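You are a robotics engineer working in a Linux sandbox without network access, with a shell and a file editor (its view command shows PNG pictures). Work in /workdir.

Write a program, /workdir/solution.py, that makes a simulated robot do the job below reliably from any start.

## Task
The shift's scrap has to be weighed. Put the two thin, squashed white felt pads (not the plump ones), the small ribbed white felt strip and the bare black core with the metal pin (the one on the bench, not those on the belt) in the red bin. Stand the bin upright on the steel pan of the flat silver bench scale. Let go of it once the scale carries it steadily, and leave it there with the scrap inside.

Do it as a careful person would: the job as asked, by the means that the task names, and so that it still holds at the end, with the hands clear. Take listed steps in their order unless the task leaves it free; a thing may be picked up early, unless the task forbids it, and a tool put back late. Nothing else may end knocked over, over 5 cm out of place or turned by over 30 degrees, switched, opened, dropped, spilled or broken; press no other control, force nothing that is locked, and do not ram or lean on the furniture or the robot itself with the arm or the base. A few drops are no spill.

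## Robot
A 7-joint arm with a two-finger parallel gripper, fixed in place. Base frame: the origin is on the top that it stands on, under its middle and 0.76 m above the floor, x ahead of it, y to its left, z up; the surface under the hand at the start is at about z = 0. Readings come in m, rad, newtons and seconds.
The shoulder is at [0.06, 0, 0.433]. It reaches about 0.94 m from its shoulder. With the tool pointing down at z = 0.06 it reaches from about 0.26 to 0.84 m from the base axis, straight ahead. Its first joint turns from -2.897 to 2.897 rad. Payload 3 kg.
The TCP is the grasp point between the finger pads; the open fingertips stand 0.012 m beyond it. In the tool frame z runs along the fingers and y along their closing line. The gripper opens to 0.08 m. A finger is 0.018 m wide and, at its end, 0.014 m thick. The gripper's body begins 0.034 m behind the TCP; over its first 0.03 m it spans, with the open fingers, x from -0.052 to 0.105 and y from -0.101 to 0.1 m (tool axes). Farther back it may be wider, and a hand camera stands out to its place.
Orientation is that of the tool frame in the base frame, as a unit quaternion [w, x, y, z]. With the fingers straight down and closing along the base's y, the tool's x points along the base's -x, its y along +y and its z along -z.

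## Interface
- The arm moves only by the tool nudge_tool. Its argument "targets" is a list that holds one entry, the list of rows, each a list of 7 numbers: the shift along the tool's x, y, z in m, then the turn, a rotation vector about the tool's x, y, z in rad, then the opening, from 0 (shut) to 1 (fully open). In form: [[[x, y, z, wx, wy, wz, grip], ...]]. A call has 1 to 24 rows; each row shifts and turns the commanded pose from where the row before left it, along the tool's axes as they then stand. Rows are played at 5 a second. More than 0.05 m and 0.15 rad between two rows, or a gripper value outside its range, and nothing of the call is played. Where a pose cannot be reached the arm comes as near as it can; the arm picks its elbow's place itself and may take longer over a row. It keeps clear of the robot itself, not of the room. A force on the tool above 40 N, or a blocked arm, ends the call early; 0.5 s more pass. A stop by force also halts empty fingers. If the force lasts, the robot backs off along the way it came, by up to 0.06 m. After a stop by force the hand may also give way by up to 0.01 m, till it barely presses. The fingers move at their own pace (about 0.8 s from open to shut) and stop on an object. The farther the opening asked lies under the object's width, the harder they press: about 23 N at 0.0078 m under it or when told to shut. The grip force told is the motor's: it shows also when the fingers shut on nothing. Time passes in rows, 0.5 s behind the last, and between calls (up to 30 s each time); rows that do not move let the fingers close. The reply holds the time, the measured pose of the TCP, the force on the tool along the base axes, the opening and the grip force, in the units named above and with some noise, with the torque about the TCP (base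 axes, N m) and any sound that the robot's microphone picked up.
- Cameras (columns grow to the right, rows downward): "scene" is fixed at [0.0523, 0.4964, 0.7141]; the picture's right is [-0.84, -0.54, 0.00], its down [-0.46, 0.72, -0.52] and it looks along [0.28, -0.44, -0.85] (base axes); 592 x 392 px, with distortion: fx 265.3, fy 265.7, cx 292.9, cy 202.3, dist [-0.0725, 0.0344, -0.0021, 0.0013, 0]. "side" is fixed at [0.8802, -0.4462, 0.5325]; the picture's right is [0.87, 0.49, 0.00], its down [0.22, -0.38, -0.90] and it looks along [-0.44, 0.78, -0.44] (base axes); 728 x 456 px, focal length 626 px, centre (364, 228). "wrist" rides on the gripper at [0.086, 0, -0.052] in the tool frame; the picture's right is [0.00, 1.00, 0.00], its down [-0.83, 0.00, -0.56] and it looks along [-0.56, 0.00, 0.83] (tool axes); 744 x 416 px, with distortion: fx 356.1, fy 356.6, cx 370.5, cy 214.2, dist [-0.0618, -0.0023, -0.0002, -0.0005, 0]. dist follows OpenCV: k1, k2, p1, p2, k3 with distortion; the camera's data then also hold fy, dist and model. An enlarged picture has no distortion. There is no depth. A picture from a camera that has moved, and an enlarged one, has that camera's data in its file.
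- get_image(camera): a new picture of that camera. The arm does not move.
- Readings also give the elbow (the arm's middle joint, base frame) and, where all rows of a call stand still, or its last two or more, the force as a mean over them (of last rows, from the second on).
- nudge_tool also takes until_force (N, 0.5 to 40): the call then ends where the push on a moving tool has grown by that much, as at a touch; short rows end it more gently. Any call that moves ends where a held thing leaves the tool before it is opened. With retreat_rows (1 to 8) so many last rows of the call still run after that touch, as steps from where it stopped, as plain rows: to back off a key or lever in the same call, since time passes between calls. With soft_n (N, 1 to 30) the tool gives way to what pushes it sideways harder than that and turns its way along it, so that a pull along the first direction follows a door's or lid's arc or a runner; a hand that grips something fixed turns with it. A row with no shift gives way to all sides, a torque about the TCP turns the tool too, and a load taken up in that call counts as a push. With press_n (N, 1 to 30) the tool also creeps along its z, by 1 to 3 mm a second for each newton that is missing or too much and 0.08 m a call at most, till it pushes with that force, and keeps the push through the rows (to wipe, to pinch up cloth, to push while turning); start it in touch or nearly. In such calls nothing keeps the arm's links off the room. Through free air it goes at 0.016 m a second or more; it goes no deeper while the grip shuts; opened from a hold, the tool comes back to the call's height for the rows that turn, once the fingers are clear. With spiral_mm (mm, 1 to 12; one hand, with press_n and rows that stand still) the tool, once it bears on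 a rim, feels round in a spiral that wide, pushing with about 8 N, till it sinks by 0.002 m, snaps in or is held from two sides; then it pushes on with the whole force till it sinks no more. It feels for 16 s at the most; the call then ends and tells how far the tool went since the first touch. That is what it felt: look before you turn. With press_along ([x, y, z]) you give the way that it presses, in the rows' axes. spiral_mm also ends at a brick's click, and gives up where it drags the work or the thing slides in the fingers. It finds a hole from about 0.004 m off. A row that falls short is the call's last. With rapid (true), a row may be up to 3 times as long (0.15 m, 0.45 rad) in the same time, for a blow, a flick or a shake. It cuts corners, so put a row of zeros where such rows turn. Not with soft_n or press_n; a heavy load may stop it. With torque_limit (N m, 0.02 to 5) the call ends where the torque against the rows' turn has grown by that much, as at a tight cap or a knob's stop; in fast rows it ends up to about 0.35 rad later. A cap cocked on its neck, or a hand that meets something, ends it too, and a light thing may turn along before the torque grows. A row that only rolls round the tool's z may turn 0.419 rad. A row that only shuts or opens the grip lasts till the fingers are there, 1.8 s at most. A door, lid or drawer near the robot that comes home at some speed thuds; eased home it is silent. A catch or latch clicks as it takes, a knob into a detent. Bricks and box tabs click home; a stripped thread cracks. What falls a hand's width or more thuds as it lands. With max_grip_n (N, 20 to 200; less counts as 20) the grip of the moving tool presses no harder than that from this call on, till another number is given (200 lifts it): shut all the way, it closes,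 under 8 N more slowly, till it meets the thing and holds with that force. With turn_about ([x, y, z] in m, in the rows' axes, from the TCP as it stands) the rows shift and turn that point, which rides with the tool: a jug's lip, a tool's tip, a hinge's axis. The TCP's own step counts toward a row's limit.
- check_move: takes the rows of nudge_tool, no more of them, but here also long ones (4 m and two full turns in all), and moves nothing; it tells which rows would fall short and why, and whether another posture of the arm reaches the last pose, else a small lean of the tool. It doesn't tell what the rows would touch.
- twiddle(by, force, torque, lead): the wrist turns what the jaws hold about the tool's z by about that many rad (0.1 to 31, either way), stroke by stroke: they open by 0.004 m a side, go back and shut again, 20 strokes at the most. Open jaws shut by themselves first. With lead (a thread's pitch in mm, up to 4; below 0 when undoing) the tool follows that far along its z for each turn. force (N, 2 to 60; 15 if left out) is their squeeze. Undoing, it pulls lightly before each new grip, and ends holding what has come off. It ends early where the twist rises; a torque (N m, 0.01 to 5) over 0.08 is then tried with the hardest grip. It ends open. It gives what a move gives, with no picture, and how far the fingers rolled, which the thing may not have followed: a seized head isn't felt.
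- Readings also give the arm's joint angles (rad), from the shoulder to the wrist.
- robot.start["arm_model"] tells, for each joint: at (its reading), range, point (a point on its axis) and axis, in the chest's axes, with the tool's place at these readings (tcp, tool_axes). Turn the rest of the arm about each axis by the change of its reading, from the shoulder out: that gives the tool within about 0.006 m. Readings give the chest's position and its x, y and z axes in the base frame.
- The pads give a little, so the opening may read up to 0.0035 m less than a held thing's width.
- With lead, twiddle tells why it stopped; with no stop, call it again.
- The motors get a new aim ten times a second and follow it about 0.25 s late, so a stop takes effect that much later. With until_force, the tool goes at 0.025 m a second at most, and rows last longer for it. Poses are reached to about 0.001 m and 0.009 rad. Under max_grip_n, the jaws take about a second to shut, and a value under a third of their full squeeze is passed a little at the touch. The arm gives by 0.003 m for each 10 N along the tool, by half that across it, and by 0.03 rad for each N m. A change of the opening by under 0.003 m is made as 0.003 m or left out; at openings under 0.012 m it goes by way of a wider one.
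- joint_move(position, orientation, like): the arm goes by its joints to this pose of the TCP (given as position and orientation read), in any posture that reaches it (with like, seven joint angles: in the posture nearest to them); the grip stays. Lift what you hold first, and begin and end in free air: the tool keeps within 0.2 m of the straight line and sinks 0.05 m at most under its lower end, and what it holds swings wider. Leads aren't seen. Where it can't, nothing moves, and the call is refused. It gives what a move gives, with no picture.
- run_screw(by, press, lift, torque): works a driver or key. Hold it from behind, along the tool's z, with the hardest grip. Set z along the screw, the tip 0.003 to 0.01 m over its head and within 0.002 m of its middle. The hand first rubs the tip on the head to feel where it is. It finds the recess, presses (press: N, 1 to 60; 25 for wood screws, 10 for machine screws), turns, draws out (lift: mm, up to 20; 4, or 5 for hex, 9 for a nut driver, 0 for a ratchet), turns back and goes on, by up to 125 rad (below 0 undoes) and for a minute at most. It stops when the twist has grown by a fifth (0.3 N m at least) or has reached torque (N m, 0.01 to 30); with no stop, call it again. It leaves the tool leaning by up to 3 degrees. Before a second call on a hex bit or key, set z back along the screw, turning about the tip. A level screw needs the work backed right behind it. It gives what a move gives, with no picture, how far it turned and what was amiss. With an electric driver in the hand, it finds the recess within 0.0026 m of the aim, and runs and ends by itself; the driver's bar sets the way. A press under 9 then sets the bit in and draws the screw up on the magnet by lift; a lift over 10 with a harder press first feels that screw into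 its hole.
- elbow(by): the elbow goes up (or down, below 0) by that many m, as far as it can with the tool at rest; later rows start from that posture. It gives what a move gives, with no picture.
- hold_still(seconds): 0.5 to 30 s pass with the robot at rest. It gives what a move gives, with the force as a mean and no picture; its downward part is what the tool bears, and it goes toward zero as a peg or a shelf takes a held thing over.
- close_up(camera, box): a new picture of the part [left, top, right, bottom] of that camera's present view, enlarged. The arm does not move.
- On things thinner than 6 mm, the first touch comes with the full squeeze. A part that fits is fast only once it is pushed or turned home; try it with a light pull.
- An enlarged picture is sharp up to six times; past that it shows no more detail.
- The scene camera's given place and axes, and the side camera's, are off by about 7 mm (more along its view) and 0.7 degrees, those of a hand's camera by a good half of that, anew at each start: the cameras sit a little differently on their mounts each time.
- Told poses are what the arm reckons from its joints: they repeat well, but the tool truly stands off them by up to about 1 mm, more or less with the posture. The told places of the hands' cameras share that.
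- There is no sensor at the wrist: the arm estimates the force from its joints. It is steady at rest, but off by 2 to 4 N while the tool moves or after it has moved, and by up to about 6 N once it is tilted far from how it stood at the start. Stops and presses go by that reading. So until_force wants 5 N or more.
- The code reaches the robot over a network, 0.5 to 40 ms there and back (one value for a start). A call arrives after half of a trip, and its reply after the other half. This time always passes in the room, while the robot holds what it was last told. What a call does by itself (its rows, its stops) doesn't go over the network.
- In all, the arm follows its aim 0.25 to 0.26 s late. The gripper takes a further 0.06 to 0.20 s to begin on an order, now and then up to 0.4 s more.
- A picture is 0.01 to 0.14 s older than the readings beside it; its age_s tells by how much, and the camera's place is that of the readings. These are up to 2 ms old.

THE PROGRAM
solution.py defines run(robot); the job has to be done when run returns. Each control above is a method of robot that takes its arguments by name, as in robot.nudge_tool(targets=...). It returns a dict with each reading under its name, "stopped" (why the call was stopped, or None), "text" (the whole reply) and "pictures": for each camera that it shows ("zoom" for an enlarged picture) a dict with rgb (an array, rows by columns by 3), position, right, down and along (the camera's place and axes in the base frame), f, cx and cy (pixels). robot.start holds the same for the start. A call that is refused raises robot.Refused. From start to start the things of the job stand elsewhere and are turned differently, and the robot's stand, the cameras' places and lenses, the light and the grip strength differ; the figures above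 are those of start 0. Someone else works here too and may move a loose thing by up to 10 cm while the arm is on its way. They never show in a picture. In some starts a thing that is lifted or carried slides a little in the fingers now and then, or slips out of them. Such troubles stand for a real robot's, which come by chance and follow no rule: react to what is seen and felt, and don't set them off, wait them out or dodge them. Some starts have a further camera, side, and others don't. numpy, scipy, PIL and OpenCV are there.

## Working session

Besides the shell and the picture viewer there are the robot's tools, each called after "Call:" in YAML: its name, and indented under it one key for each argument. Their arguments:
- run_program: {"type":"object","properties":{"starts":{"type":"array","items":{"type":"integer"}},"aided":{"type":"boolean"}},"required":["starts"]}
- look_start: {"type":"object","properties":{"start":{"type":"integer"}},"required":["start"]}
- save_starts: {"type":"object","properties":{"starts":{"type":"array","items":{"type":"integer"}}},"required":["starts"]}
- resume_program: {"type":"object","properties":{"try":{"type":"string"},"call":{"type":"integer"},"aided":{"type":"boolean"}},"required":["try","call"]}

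Start 0 reads:
time: 0.0
position: [0.4294, 0.2255, 0.3743]
orientation: [0.0, 0.0, 1.0, 0.0]
ft_force: [0.0, 0.0, 0.0]
ft_torque: [0.0, 0.0, 0.0]
opening: 0.0801
grasp_force: 0.1
joint angles: [0.511, -0.272, 0.037, 2.525, 0.012, 0.888, 0.539]
elbow: [0.0542, 0.0001, 0.7599]
chest position: [-0.0002, -0.0, 0.4329]
chest axes: [[1.0, 0.0002, 0.0], [-0.0002, 1.0, 0.0], [0.0, 0.0, 1.0]]
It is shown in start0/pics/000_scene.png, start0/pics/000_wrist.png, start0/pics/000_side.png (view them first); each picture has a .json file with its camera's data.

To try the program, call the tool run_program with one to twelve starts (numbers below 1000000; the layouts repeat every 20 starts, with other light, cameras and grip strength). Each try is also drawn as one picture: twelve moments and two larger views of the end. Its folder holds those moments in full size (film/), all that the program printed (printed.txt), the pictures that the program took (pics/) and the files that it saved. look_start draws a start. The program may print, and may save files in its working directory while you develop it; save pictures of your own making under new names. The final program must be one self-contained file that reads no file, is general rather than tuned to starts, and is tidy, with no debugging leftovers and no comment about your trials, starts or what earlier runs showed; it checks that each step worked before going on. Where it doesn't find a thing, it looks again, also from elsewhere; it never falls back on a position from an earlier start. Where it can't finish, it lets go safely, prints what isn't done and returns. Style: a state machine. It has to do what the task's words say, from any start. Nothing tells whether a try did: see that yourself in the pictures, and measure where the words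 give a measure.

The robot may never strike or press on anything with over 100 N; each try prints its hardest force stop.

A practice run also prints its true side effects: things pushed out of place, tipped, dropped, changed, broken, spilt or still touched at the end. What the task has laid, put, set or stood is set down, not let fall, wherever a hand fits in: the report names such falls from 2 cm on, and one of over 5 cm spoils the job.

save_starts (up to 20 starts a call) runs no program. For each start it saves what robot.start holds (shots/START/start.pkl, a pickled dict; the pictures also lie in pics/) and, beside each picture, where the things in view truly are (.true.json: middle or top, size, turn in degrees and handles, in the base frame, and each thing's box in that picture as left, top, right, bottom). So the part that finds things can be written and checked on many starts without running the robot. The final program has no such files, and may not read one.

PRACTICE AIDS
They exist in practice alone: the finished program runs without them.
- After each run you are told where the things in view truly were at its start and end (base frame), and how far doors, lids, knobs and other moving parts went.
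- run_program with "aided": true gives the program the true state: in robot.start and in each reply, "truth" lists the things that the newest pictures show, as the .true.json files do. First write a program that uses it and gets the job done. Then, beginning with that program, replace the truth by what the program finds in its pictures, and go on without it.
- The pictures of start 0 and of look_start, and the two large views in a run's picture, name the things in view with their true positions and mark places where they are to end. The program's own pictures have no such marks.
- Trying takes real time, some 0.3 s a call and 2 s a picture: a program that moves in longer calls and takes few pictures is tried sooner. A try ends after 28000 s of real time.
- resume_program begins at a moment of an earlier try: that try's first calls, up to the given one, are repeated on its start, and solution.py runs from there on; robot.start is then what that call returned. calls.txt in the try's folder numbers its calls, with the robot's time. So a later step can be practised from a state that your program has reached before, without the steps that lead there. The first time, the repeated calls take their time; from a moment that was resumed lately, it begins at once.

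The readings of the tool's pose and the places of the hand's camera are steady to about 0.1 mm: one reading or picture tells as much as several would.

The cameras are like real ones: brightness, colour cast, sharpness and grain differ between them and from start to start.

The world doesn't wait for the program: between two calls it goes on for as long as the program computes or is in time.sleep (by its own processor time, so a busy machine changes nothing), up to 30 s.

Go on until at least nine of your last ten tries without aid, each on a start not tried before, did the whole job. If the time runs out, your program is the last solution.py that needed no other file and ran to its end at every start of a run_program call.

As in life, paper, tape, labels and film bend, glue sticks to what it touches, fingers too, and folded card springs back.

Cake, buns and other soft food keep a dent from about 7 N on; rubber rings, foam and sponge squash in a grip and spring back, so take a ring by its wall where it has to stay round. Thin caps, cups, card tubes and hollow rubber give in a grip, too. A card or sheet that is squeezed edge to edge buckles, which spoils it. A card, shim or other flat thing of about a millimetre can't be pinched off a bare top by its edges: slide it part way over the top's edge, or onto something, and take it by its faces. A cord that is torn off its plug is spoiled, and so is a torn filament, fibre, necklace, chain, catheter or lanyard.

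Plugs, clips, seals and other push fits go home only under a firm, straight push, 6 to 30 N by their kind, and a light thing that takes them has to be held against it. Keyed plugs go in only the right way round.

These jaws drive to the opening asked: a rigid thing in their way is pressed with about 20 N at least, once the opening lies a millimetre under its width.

```bash
cd /workdir; ls -laR . | head -50; cat start0/pics/*.json; nproc; free -g; python3 -c "import cv2, numpy, scipy; print(cv2.__version__, numpy.__version__, scipy.__version__)"; pip list 2>/dev/null
```

```text
.:
total 16
drwxr-xr-x  4 agent agent 4096 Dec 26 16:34 .
drwxr-xr-x 22 root  root  4096 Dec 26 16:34 ..
drwxr-xr-x  2 agent agent 4096 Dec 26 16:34 pics
drwxr-xr-x  3 agent agent 4096 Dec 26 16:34 start0

./pics:
total 8
drwxr-xr-x 2 agent agent 4096 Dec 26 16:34 .
drwxr-xr-x 4 agent agent 4096 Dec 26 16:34 ..

./start0:
total 12
drwxr-xr-x 3 agent agent 4096 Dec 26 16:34 .
drwxr-xr-x 4 agent agent 4096 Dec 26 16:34 ..
drwxr-xr-x 2 agent agent 4096 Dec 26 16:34 pics

./start0/pics:
total 1312
drwxr-xr-x 2 agent agent   4096 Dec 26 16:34 .
drwxr-xr-x 3 agent agent   4096 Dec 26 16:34 ..
-rw-r--r-- 1 agent agent    276 Jan  1  1970 000_scene.json
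-rw-r--r-- 1 agent agent 327369 Jan  1  1970 000_scene.png
-rw-r--r-- 1 agent agent    197 Jan  1  1970 000_side.json
-rw-r--r-- 1 agent agent 502388 Jan  1  1970 000_side.png
-rw-r--r-- 1 agent agent    276 Jan  1  1970 000_wrist.json
-rw-r--r-- 1 agent agent 490777 Jan  1  1970 000_wrist.png
{"position": [0.0523, 0.4964, 0.7141], "right": [-0.8399, -0.5427, 0.0], "down": [-0.4631, 0.7167, -0.5215], "along": [0.283, -0.438, -0.8533], "f": 265.3, "cx": 292.9, "cy": 202.3, "fy": 265.7, "dist": [-0.0725, 0.0344, -0.0021, 0.0013, 0], "model": "radial", "age_s": 0.017}{"position": [0.8802, -0.4462, 0.5325], "right": [0.8709, 0.4915, 0.0], "down": [0.2172, -0.3849, -0.897], "along": [-0.4409, 0.7812, -0.4419], "f": 626.4, "cx": 364.0, "cy": 228.0, "age_s": 0.025}{"position": [0.3435, 0.2257, 0.4264], "right": [-0.0004, 1.0, 0.0002], "down": [0.8272, 0.0003, 0.5619], "along": [0.5619, 0.0004, -0.8272], "f": 356.1, "cx": 370.5, "cy": 214.2, "fy": 356.6, "dist": [-0.0618, -0.0023, -0.0002, -0.0005, 0], "model": "radial", "age_s": 0.032}2
               total        used        free      shared  buff/cache   available
Mem:               3           0           3           0           0           3
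Swap:              0           0           0
4.12.0 2.3.5 1.16.1
```

View /workdir/start0/pics/000_scene.png

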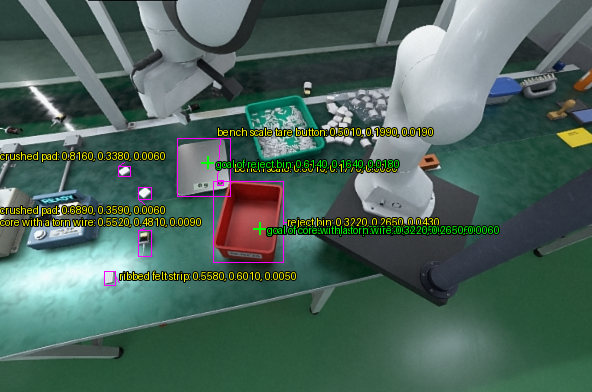

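View /workdir/start0/pics/000_wrist.png

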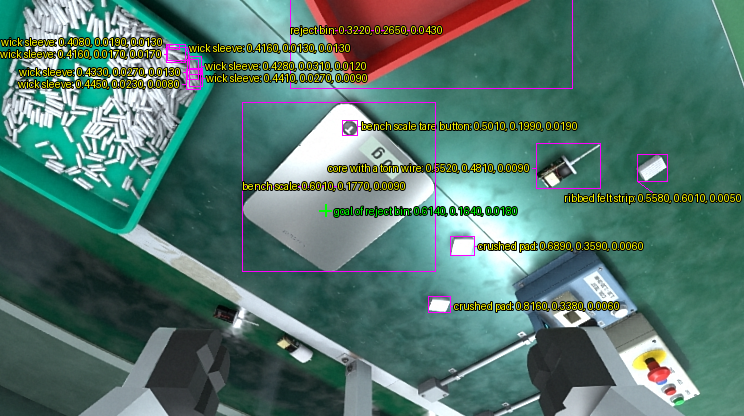

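View /workdir/start0/pics/000_side.png

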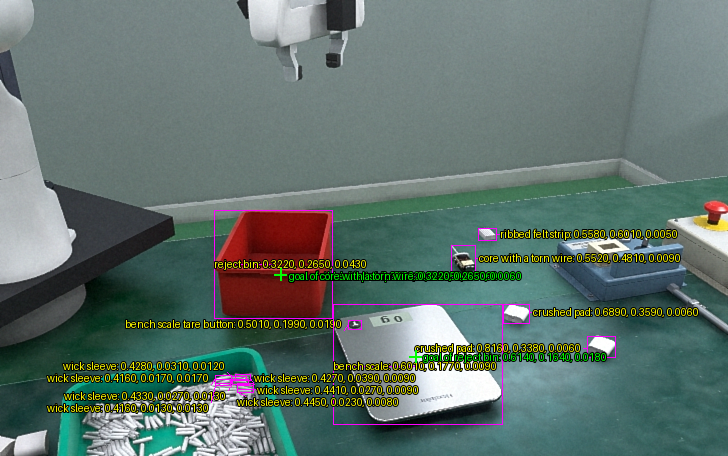

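Call:
save_starts:
  starts: [0,1,2,3,4,5,6,7,8,9,10,11,12,13,14,15,16,17,18,19]

```text
shots/0: start.pkl, pics/000_scene.true.json, pics/000_wrist.true.json, pics/000_side.true.json
shots/1: start.pkl, pics/000_scene.true.json, pics/000_wrist.true.json, pics/000_side.true.json
shots/2: start.pkl, pics/000_scene.true.json, pics/000_wrist.true.json, pics/000_side.true.json
shots/3: start.pkl, pics/000_scene.true.json, pics/000_wrist.true.json, pics/000_side.true.json
shots/4: start.pkl, pics/000_scene.true.json, pics/000_wrist.true.json, pics/000_side.true.json
shots/5: start.pkl, pics/000_scene.true.json, pics/000_wrist.true.json, pics/000_side.true.json
shots/6: start.pkl, pics/000_scene.true.json, pics/000_wrist.true.json, pics/000_side.true.json
shots/7: start.pkl, pics/000_scene.true.json, pics/000_wrist.true.json, pics/000_side.true.json
shots/8: start.pkl, pics/000_scene.true.json, pics/000_wrist.true.json, pics/000_side.true.json
shots/9: start.pkl, pics/000_scene.true.json, pics/000_wrist.true.json, pics/000_side.true.json
shots/10: start.pkl, pics/000_scene.true.json, pics/000_wrist.true.json, pics/000_side.true.json
shots/11: start.pkl, pics/000_scene.true.json, pics/000_wrist.true.json, pics/000_side.true.json
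shots/12: start.pkl, pics/000_scene.true.json, pics/000_wrist.true.json, pics/000_side.true.json
shots/13: start.pkl, pics/000_scene.true.json, pics/000_wrist.true.json, pics/000_side.true.json
shots/14: start.pkl, pics/000_scene.true.json, pics/000_wrist.true.json, pics/000_side.true.json
shots/15: start.pkl, pics/000_scene.true.json, pics/000_wrist.true.json, pics/000_side.true.json
shots/16: start.pkl, pics/000_scene.true.json, pics/000_wrist.true.json, pics/000_side.true.json
shots/17: start.pkl, pics/000_scene.true.json, pics/000_wrist.true.json, pics/000_side.true.json
shots/18: start.pkl, pics/000_scene.true.json, pics/000_wrist.true.json, pics/000_side.true.json
shots/19: start.pkl, pics/000_scene.true.json, pics/000_wrist.true.json, pics/000_side.true.json
```

```bash
cd /workdir; cat > truth_list.py <<'E'
import json,pickle,glob
for i in range(20):
    s=pickle.load(open(f'shots/{i}/start.pkl','rb'))
    T={}
    seen=[]
    for f in glob.glob(f'shots/{i}/pics/*.true.json'):
        for t in json.load(open(f))['things']:
            key=(t['name'],tuple(t.get('centre',t.get('top'))))
            T[key]=t
    print(i,list(s['pictures']),s['position'],s['orientation'],s['pictures']['scene']['position'], s['chest position'])
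    for k,t in sorted(T.items()):
        if 'wick' in k[0] or 'tare' in k[0]: continue
        print('    ',k,t.get('size'),t.get('yaw'),t.get('tilt'),t.get('foot_top_z'))
E
python3 truth_list.py
```

```text
0 ['scene', 'wrist', 'side'] [0.4294, 0.2255, 0.3743] [0.0, 0.0, 1.0, 0.0] [0.0523 0.4964 0.7141] [-0.0002, -0.0, 0.4329]
     ('bench scale', (0.601, 0.177, 0.009)) [0.17, 0.22, 0.018] -135.0 0 [0.0, 0.018]
     ('bench scale pan', (0.614, 0.164, 0.018)) [0.146, 0.14] -135.0 None None
     ('core with a torn wire', (0.552, 0.481, 0.009)) [0.032, 0.018, 0.081] -135.0 86 [-0.003, 0.021]
     ('crushed pad', (0.689, 0.359, 0.006)) [0.031, 0.012, 0.029] -2.0 90 [0.0, 0.012]
     ('crushed pad', (0.816, 0.338, 0.006)) [0.028, 0.012, 0.03] -10.0 90 [0.0, 0.012]
     ('reject bin', (0.322, 0.265, 0.043)) [0.153, 0.203, 0.085] -153.0 0 [0.0, 0.085]
     ('ribbed felt strip', (0.558, 0.601, 0.005)) [0.021, 0.009, 0.03] -135.0 90 [0.0, 0.009]
1 ['scene', 'wrist', 'side'] [0.4219, -0.2597, 0.3249] [0.0, 0.0, 1.0, 0.0] [ 0.0543 -0.6455  0.5558] [0.0, 0.0, 0.4332]
     ('bench scale', (0.5, -0.25, 0.009)) [0.17, 0.22, 0.018] 180.0 0 [0.0, 0.018]
     ('bench scale pan', (0.5, -0.268, 0.018)) [0.146, 0.14] 180.0 None None
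     ('core with a torn wire', (0.68, -0.001, 0.009)) [0.032, 0.018, 0.081] 180.0 86 [-0.003, 0.021]
     ('crushed pad', (0.691, -0.184, 0.006)) [0.031, 0.012, 0.029] -47.0 90 [0.0, 0.012]
     ('crushed pad', (0.766, -0.289, 0.006)) [0.028, 0.012, 0.03] -55.0 90 [0.0, 0.012]
     ('reject bin', (0.368, 0.101, 0.043)) [0.153, 0.203, 0.085] 151.0 0 [0.0, 0.085]
     ('ribbed felt strip', (0.77, 0.08, 0.005)) [0.021, 0.009, 0.03] 180.0 90 [0.0, 0.009]
     ('sleeve tray', (0.2, -0.359, 0.021)) [0.232, 0.294, 0.041] -175.0 0 [0.0, 0.041]
2 ['scene', 'wrist', 'side'] [0.2965, 0.2777, 0.3951] [-0.001, 0.0, 1.0, -0.001] [ 0.3977 -0.6432  0.7171] [0.0, -0.0002, 0.433]
     ('bench scale', (0.46, 0.177, 0.009)) [0.17, 0.22, 0.018] -135.0 0 [0.0, 0.018]
     ('bench scale pan', (0.472, 0.164, 0.018)) [0.146, 0.14] -135.0 None None
     ('core with a torn wire', (0.41, 0.481, 0.009)) [0.032, 0.018, 0.081] -135.0 86 [-0.003, 0.021]
     ('crushed pad', (0.547, 0.359, 0.006)) [0.031, 0.012, 0.029] -2.0 90 [0.0, 0.012]
     ('crushed pad', (0.675, 0.338, 0.006)) [0.028, 0.012, 0.03] -10.0 90 [0.0, 0.012]
     ('reject bin', (0.162, 0.418, 0.043)) [0.153, 0.203, 0.085] 144.0 0 [0.0, 0.085]
     ('ribbed felt strip', (0.417, 0.601, 0.005)) [0.021, 0.009, 0.03] -135.0 90 [0.0, 0.009]
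3 ['scene', 'wrist', 'side'] [0.4768, 0.2935, 0.3118] [0.0, 0.0, 1.0, 0.0] [0.0533 0.4954 0.5551] [-0.0001, 0.0, 0.433]
     ('bench scale', (0.53, 0.177, 0.009)) [0.17, 0.22, 0.018] -135.0 0 [0.0, 0.018]
     ('bench scale pan', (0.543, 0.164, 0.018)) [0.146, 0.14] -135.0 None None
     ('core with a torn wire', (0.481, 0.481, 0.009)) [0.032, 0.018, 0.081] -135.0 86 [-0.003, 0.021]
     ('crushed pad', (0.618, 0.359, 0.006)) [0.031, 0.012, 0.029] -2.0 90 [0.0, 0.012]
     ('crushed pad', (0.746, 0.338, 0.006)) [0.028, 0.012, 0.03] -10.0 90 [0.0, 0.012]
     ('reject bin', (0.314, 0.358, 0.043)) [0.153, 0.203, 0.085] -91.0 0 [0.0, 0.085]
     ('ribbed felt strip', (0.488, 0.601, 0.005)) [0.021, 0.009, 0.03] -135.0 90 [0.0, 0.009]
4 ['scene', 'wrist', 'side'] [0.4451, 0.3394, 0.3279] [0.0, 0.0, 1.0, 0.0] [0.0558 0.6489 0.5554] [0.0001, 0.0001, 0.4331]
     ('bench scale', (0.566, 0.142, 0.009)) [0.17, 0.22, 0.018] -135.0 0 [0.0, 0.018]
     ('bench scale pan', (0.578, 0.129, 0.018)) [0.146, 0.14] -135.0 None None
     ('core with a torn wire', (0.516, 0.445, 0.009)) [0.032, 0.018, 0.081] -135.0 86 [-0.003, 0.021]
     ('crushed pad', (0.653, 0.324, 0.006)) [0.031, 0.012, 0.029] -2.0 90 [0.0, 0.012]
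     ('crushed pad', (0.781, 0.302, 0.006)) [0.028, 0.012, 0.03] -10.0 90 [0.0, 0.012]
     ('reject bin', (0.342, 0.296, 0.043)) [0.153, 0.203, 0.085] 84.0 0 [0.0, 0.085]
     ('ribbed felt strip', (0.523, 0.566, 0.005)) [0.021, 0.009, 0.03] -135.0 90 [0.0, 0.009]
5 ['scene', 'wrist', 'side'] [0.3004, 0.4129, 0.3771] [0.001, 0.0, 1.0, 0.001] [0.0559 0.6489 0.5554] [-0.0001, -0.0002, 0.4331]
     ('bench scale pan', (0.543, 0.164, 0.018)) [0.146, 0.14] -135.0 None None
     ('core with a torn wire', (0.481, 0.481, 0.009)) [0.032, 0.018, 0.081] -135.0 86 [-0.003, 0.021]
     ('crushed pad', (0.618, 0.359, 0.006)) [0.031, 0.012, 0.029] -2.0 90 [0.0, 0.012]
     ('crushed pad', (0.746, 0.337, 0.006)) [0.028, 0.012, 0.03] -10.0 90 [0.0, 0.012]
     ('reject bin', (0.25, 0.259, 0.043)) [0.153, 0.203, 0.085] -150.0 0 [0.0, 0.085]
     ('ribbed felt strip', (0.488, 0.601, 0.005)) [0.021, 0.009, 0.03] -135.0 90 [0.0, 0.009]
6 ['scene', 'wrist', 'side'] [0.184, -0.4875, 0.3244] [0.0, 0.001, 1.0, -0.001] [ 0.3971 -0.6469  0.5541] [0.0001, -0.0001, 0.4329]
     ('bench scale', (0.35, -0.6, 0.009)) [0.17, 0.22, 0.018] -90.0 0 [0.0, 0.018]
     ('bench scale pan', (0.368, -0.6, 0.018)) [0.146, 0.14] -90.0 None None
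     ('core with a torn wire', (0.1, -0.42, 0.009)) [0.032, 0.018, 0.081] -90.0 86 [-0.003, 0.021]
     ('crushed pad', (0.283, -0.409, 0.006)) [0.031, 0.012, 0.029] 43.0 90 [0.0, 0.012]
     ('crushed pad', (0.389, -0.334, 0.006)) [0.028, 0.012, 0.03] 35.0 90 [0.0, 0.012]
     ('reject bin', (-0.01, -0.845, 0.043)) [0.153, 0.203, 0.085] 148.0 0 [0.0, 0.085]
     ('ribbed felt strip', (0.02, -0.33, 0.005)) [0.021, 0.009, 0.03] -90.0 90 [0.0, 0.009]
     ('test key', (0.169, -0.147, 0.05)) None None None None
     ('tester power switch', (0.223, -0.147, 0.05)) None None None None
7 ['scene', 'wrist', 'side'] [0.1112, -0.5161, 0.3478] [0.0, 0.0, 1.0, 0.0] [ 0.3954 -0.6479  0.5546] [0.0, -0.0001, 0.433]
     ('bench scale', (0.35, -0.5, 0.009)) [0.17, 0.22, 0.018] -90.0 0 [0.0, 0.018]
     ('bench scale pan', (0.368, -0.5, 0.018)) [0.146, 0.14] -90.0 None None
     ('core with a torn wire', (0.1, -0.32, 0.009)) [0.032, 0.018, 0.081] -90.0 86 [-0.003, 0.021]
     ('crushed pad', (0.283, -0.309, 0.006)) [0.031, 0.012, 0.029] 43.0 90 [0.0, 0.012]
     ('crushed pad', (0.389, -0.234, 0.006)) [0.028, 0.012, 0.03] 35.0 90 [0.0, 0.012]
     ('reject bin', (0.101, -0.754, 0.043)) [0.153, 0.203, 0.085] -57.0 0 [0.0, 0.085]
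     ('ribbed felt strip', (0.02, -0.23, 0.005)) [0.021, 0.009, 0.03] -90.0 90 [0.0, 0.009]
8 ['scene', 'wrist', 'side'] [0.0982, 0.3998, 0.3339] [0.001, 0.0, 1.0, 0.001] [0.3986 0.4986 0.7131] [-0.0, -0.0001, 0.433]
     ('bench scale pan', (0.614, 0.164, 0.018)) [0.146, 0.14] -135.0 None None
     ('core with a torn wire', (0.552, 0.481, 0.009)) [0.032, 0.018, 0.081] -135.0 86 [-0.003, 0.021]
     ('crushed pad', (0.689, 0.359, 0.006)) [0.031, 0.012, 0.029] -2.0 90 [0.0, 0.012]
     ('crushed pad', (0.816, 0.337, 0.006)) [0.028, 0.012, 0.03] -10.0 90 [0.0, 0.012]
     ('reject bin', (0.342, 0.44, 0.043)) [0.153, 0.203, 0.085] -156.0 0 [0.0, 0.085]
     ('ribbed felt strip', (0.559, 0.601, 0.005)) [0.021, 0.009, 0.03] -135.0 90 [0.0, 0.009]
9 ['scene', 'wrist', 'side'] [0.4925, 0.1122, 0.3304] [0.0, 0.0, 1.0, 0.0] [0.0553 0.6485 0.715 ] [0.0, 0.0001, 0.4329]
     ('bench scale', (0.566, 0.141, 0.009)) [0.17, 0.22, 0.018] -135.0 0 [0.0, 0.018]
     ('bench scale pan', (0.578, 0.129, 0.018)) [0.146, 0.14] -135.0 None None
     ('core with a torn wire', (0.516, 0.445, 0.009)) [0.032, 0.018, 0.081] -135.0 86 [-0.003, 0.021]
     ('crushed pad', (0.654, 0.324, 0.006)) [0.031, 0.012, 0.029] -2.0 90 [0.0, 0.012]
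     ('crushed pad', (0.781, 0.302, 0.006)) [0.028, 0.012, 0.03] -10.0 90 [0.0, 0.012]
     ('reject bin', (0.276, 0.395, 0.043)) [0.153, 0.203, 0.085] 130.0 0 [0.0, 0.085]
     ('ribbed felt strip', (0.523, 0.566, 0.005)) [0.021, 0.009, 0.03] -135.0 90 [0.0, 0.009]
10 ['scene', 'wrist', 'side'] [0.1007, 0.4714, 0.3959] [0.0, 0.0, 1.0, 0.0] [ 0.4007 -0.4929  0.5571] [0.0001, -0.0002, 0.433]
     ('bench scale pan', (0.543, 0.164, 0.018)) [0.146, 0.14] -135.0 None None
     ('core with a torn wire', (0.481, 0.481, 0.009)) [0.032, 0.018, 0.081] -135.0 86 [-0.003, 0.021]
     ('crushed pad', (0.618, 0.359, 0.006)) [0.031, 0.012, 0.029] -2.0 90 [0.0, 0.012]
     ('crushed pad', (0.746, 0.338, 0.006)) [0.028, 0.012, 0.03] -10.0 90 [0.0, 0.012]
     ('reject bin', (0.252, 0.442, 0.043)) [0.153, 0.203, 0.085] 49.0 0 [0.0, 0.085]
     ('ribbed felt strip', (0.488, 0.601, 0.005)) [0.021, 0.009, 0.03] -135.0 90 [0.0, 0.009]
11 ['scene', 'wrist', 'side'] [0.1968, 0.351, 0.3795] [0.0, 0.0, 1.0, 0.0] [0.4019 0.6461 0.7141] [-0.0, 0.0, 0.433]
     ('bench scale pan', (0.543, 0.164, 0.018)) [0.146, 0.14] -135.0 None None
     ('core with a torn wire', (0.481, 0.481, 0.009)) [0.032, 0.018, 0.081] -135.0 86 [-0.003, 0.021]
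     ('crushed pad', (0.618, 0.359, 0.006)) [0.031, 0.012, 0.029] -2.0 90 [0.0, 0.012]
     ('crushed pad', (0.746, 0.338, 0.006)) [0.028, 0.012, 0.03] -10.0 90 [0.0, 0.012]
     ('reject bin', (0.3, 0.405, 0.043)) [0.153, 0.203, 0.085] 153.0 0 [0.0, 0.085]
     ('ribbed felt strip', (0.488, 0.601, 0.005)) [0.021, 0.009, 0.03] -135.0 90 [0.0, 0.009]
12 ['scene', 'wrist', 'side'] [0.5105, -0.0214, 0.3106] [0.0, 0.0, 1.0, 0.0] [ 0.2242 -0.495   0.5562] [0.0002, 0.0, 0.433]
     ('bench scale', (0.55, -0.3, 0.009)) [0.17, 0.22, 0.018] 180.0 0 [0.0, 0.018]
     ('bench scale pan', (0.55, -0.318, 0.018)) [0.146, 0.14] 180.0 None None
     ('core with a torn wire', (0.73, -0.05, 0.009)) [0.032, 0.018, 0.081] -180.0 86 [-0.003, 0.021]
     ('crushed pad', (0.741, -0.233, 0.006)) [0.031, 0.012, 0.029] -47.0 90 [0.0, 0.012]
     ('crushed pad', (0.816, -0.339, 0.006)) [0.028, 0.012, 0.03] -55.0 90 [0.0, 0.012]
     ('reject bin', (0.512, -0.056, 0.043)) [0.153, 0.203, 0.085] 179.0 0 [0.0, 0.085]
     ('ribbed felt strip', (0.82, 0.03, 0.005)) [0.021, 0.009, 0.03] 180.0 90 [0.0, 0.009]
13 ['scene', 'wrist', 'side'] [0.4141, 0.3365, 0.3734] [0.0, 0.001, 1.0, 0.0] [0.0555 0.647  0.5558] [0.0001, -0.0002, 0.4331]
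     ('bench scale', (0.53, 0.177, 0.009)) [0.17, 0.22, 0.018] -135.0 0 [0.0, 0.018]
     ('bench scale pan', (0.543, 0.164, 0.018)) [0.146, 0.14] -135.0 None None
     ('core with a torn wire', (0.481, 0.481, 0.009)) [0.032, 0.018, 0.081] -135.0 86 [-0.003, 0.021]
     ('crushed pad', (0.618, 0.359, 0.006)) [0.031, 0.012, 0.029] -2.0 90 [0.0, 0.012]
     ('crushed pad', (0.746, 0.338, 0.006)) [0.028, 0.012, 0.03] -10.0 90 [0.0, 0.012]
     ('reject bin', (0.267, 0.322, 0.043)) [0.153, 0.203, 0.085] -97.0 0 [0.0, 0.085]
     ('ribbed felt strip', (0.488, 0.601, 0.005)) [0.021, 0.009, 0.03] -135.0 90 [0.0, 0.009]
14 ['scene', 'wrist', 'side'] [0.1568, 0.339, 0.396] [-0.001, 0.0, 1.0, -0.001] [ 0.402  -0.4936  0.7165] [-0.0002, 0.0, 0.433]
     ('bench scale pan', (0.508, 0.129, 0.018)) [0.146, 0.14] -135.0 None None
     ('core with a torn wire', (0.446, 0.445, 0.009)) [0.032, 0.018, 0.081] -135.0 86 [-0.003, 0.021]
     ('crushed pad', (0.583, 0.324, 0.006)) [0.031, 0.012, 0.029] -2.0 90 [0.0, 0.012]
     ('crushed pad', (0.71, 0.302, 0.006)) [0.028, 0.012, 0.03] -10.0 90 [0.0, 0.012]
     ('reject bin', (0.263, 0.39, 0.043)) [0.153, 0.203, 0.085] 139.0 0 [0.0, 0.085]
     ('ribbed felt strip', (0.452, 0.566, 0.005)) [0.021, 0.009, 0.03] -135.0 90 [0.0, 0.009]
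15 ['scene', 'wrist', 'side'] [0.1483, 0.4379, 0.3086] [0.0, -0.001, 1.0, 0.0] [0.3975 0.6464 0.5541] [0.0001, 0.0, 0.4328]
     ('bench scale pan', (0.614, 0.164, 0.018)) [0.146, 0.14] -135.0 None None
     ('core with a torn wire', (0.552, 0.481, 0.009)) [0.032, 0.018, 0.081] -135.0 86 [-0.003, 0.021]
     ('crushed pad', (0.689, 0.359, 0.006)) [0.031, 0.012, 0.029] -2.0 90 [0.0, 0.012]
     ('crushed pad', (0.816, 0.338, 0.006)) [0.028, 0.012, 0.03] -10.0 90 [0.0, 0.012]
     ('reject bin', (0.271, 0.291, 0.043)) [0.153, 0.203, 0.085] -125.0 0 [0.0, 0.085]
     ('ribbed felt strip', (0.558, 0.601, 0.005)) [0.021, 0.009, 0.03] -135.0 90 [0.0, 0.009]
16 ['scene', 'wrist', 'side'] [0.4866, 0.0486, 0.3184] [0.001, -0.001, 1.0, 0.0] [0.0557 0.4983 0.5554] [0.0, 0.0, 0.433]
     ('bench scale pan', (0.614, 0.164, 0.018)) [0.146, 0.14] -135.0 None None
     ('core with a torn wire', (0.552, 0.481, 0.009)) [0.032, 0.018, 0.081] -135.0 86 [-0.003, 0.021]
     ('crushed pad', (0.689, 0.359, 0.006)) [0.031, 0.012, 0.029] -2.0 90 [0.0, 0.012]
     ('crushed pad', (0.816, 0.338, 0.006)) [0.028, 0.012, 0.03] -10.0 90 [0.0, 0.012]
     ('reject bin', (0.324, 0.434, 0.043)) [0.153, 0.203, 0.085] -61.0 0 [0.0, 0.085]
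     ('ribbed felt strip', (0.558, 0.601, 0.005)) [0.021, 0.009, 0.03] -135.0 90 [0.0, 0.009]
17 ['scene', 'wrist', 'side'] [0.2737, 0.3269, 0.3316] [0.0, -0.001, 1.0, 0.001] [ 0.4036 -0.6442  0.7166] [-0.0, -0.0001, 0.4329]
     ('bench scale pan', (0.578, 0.129, 0.018)) [0.146, 0.14] -135.0 None None
     ('core with a torn wire', (0.516, 0.445, 0.009)) [0.032, 0.018, 0.081] -135.0 86 [-0.003, 0.021]
     ('crushed pad', (0.653, 0.324, 0.006)) [0.031, 0.012, 0.029] -2.0 90 [0.0, 0.012]
     ('crushed pad', (0.781, 0.302, 0.006)) [0.028, 0.012, 0.03] -10.0 90 [0.0, 0.012]
     ('reject bin', (0.351, 0.301, 0.043)) [0.153, 0.203, 0.085] -74.0 0 [0.0, 0.085]
     ('ribbed felt strip', (0.523, 0.566, 0.005)) [0.021, 0.009, 0.03] -135.0 90 [0.0, 0.009]
18 ['scene', 'wrist', 'side'] [0.383, -0.3285, 0.3807] [0.0, 0.0, 1.0, 0.0] [ 0.3977 -0.6468  0.7139] [0.0001, -0.0001, 0.433]
     ('bench scale pan', (0.164, -0.614, 0.018)) [0.146, 0.14] 135.0 None None
     ('core with a torn wire', (0.481, -0.552, 0.009)) [0.032, 0.018, 0.081] 135.0 86 [-0.003, 0.021]
     ('crushed pad', (0.337, -0.816, 0.006)) [0.028, 0.012, 0.03] -100.0 90 [0.0, 0.012]
     ('crushed pad', (0.359, -0.689, 0.006)) [0.031, 0.012, 0.029] -92.0 90 [0.0, 0.012]
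     ('reject bin', (0.202, -0.261, 0.043)) [0.153, 0.203, 0.085] 134.0 0 [0.0, 0.085]
     ('ribbed felt strip', (0.601, -0.559, 0.005)) [0.021, 0.009, 0.03] 135.0 90 [0.0, 0.009]
19 ['scene', 'wrist', 'side'] [0.1514, 0.0026, 0.4974] [-0.336, 0.009, 0.942, 0.0] [ 0.0542 -0.6462  0.7152] [-0.0001, -0.0, 0.433]
     ('bench scale pan', (0.164, -0.614, 0.018)) [0.146, 0.14] 135.0 None None
     ('core with a torn wire', (0.481, -0.552, 0.009)) [0.032, 0.018, 0.081] 135.0 86 [-0.003, 0.021]
     ('crushed pad', (0.337, -0.816, 0.006)) [0.028, 0.012, 0.03] -100.0 90 [0.0, 0.012]
     ('crushed pad', (0.359, -0.689, 0.006)) [0.031, 0.012, 0.029] -92.0 90 [0.0, 0.012]
     ('reject bin', (0.204, -0.233, 0.043)) [0.153, 0.203, 0.085] -3.0 0 [0.0, 0.085]
     ('ribbed felt strip', (0.601, -0.559, 0.005)) [0.021, 0.009, 0.03] 135.0 90 [0.0, 0.009]
```

```bash
cd /workdir; mkdir -p viz; cat > sheet.py <<'E'
import pickle,cv2,numpy as np
for cam in ['scene','wrist']:
  for g in range(0,20,6):
    ims=[]
    for i in range(g,min(g+6,20)):
        s=pickle.load(open(f'shots/{i}/start.pkl','rb'))
        im=s['pictures'][cam]['rgb'][:,:,::-1].copy()
        cv2.putText(im,str(i),(5,25),0,0.9,(0,255,255),2)
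        ims.append(im)
    while len(ims)<6: ims.append(np.zeros_like(ims[0]))
    print(cam,[im.shape for im in ims])
    cv2.imwrite(f'viz/{cam}_{g}.png',np.vstack([np.hstack(ims[k:k+2]) for k in (0,2,4)]))
E
python3 sheet.py
```

```text
scene [(392, 592, 3), (392, 592, 3), (392, 592, 3), (392, 592, 3), (392, 592, 3), (392, 592, 3)]
scene [(392, 592, 3), (392, 592, 3), (392, 592, 3), (392, 592, 3), (392, 592, 3), (392, 592, 3)]
scene [(392, 592, 3), (392, 592, 3), (392, 592, 3), (392, 592, 3), (392, 592, 3), (392, 592, 3)]
scene [(392, 592, 3), (392, 592, 3), (392, 592, 3), (392, 592, 3), (392, 592, 3), (392, 592, 3)]
wrist [(416, 744, 3), (416, 744, 3), (416, 744, 3), (416, 744, 3), (416, 744, 3), (416, 744, 3)]
wrist [(416, 744, 3), (416, 744, 3), (416, 744, 3), (416, 744, 3), (416, 744, 3), (416, 744, 3)]
wrist [(416, 744, 3), (416, 744, 3), (416, 744, 3), (416, 744, 3), (416, 744, 3), (416, 744, 3)]
wrist [(416, 744, 3), (416, 744, 3), (416, 744, 3), (416, 744, 3), (416, 744, 3), (416, 744, 3)]
```

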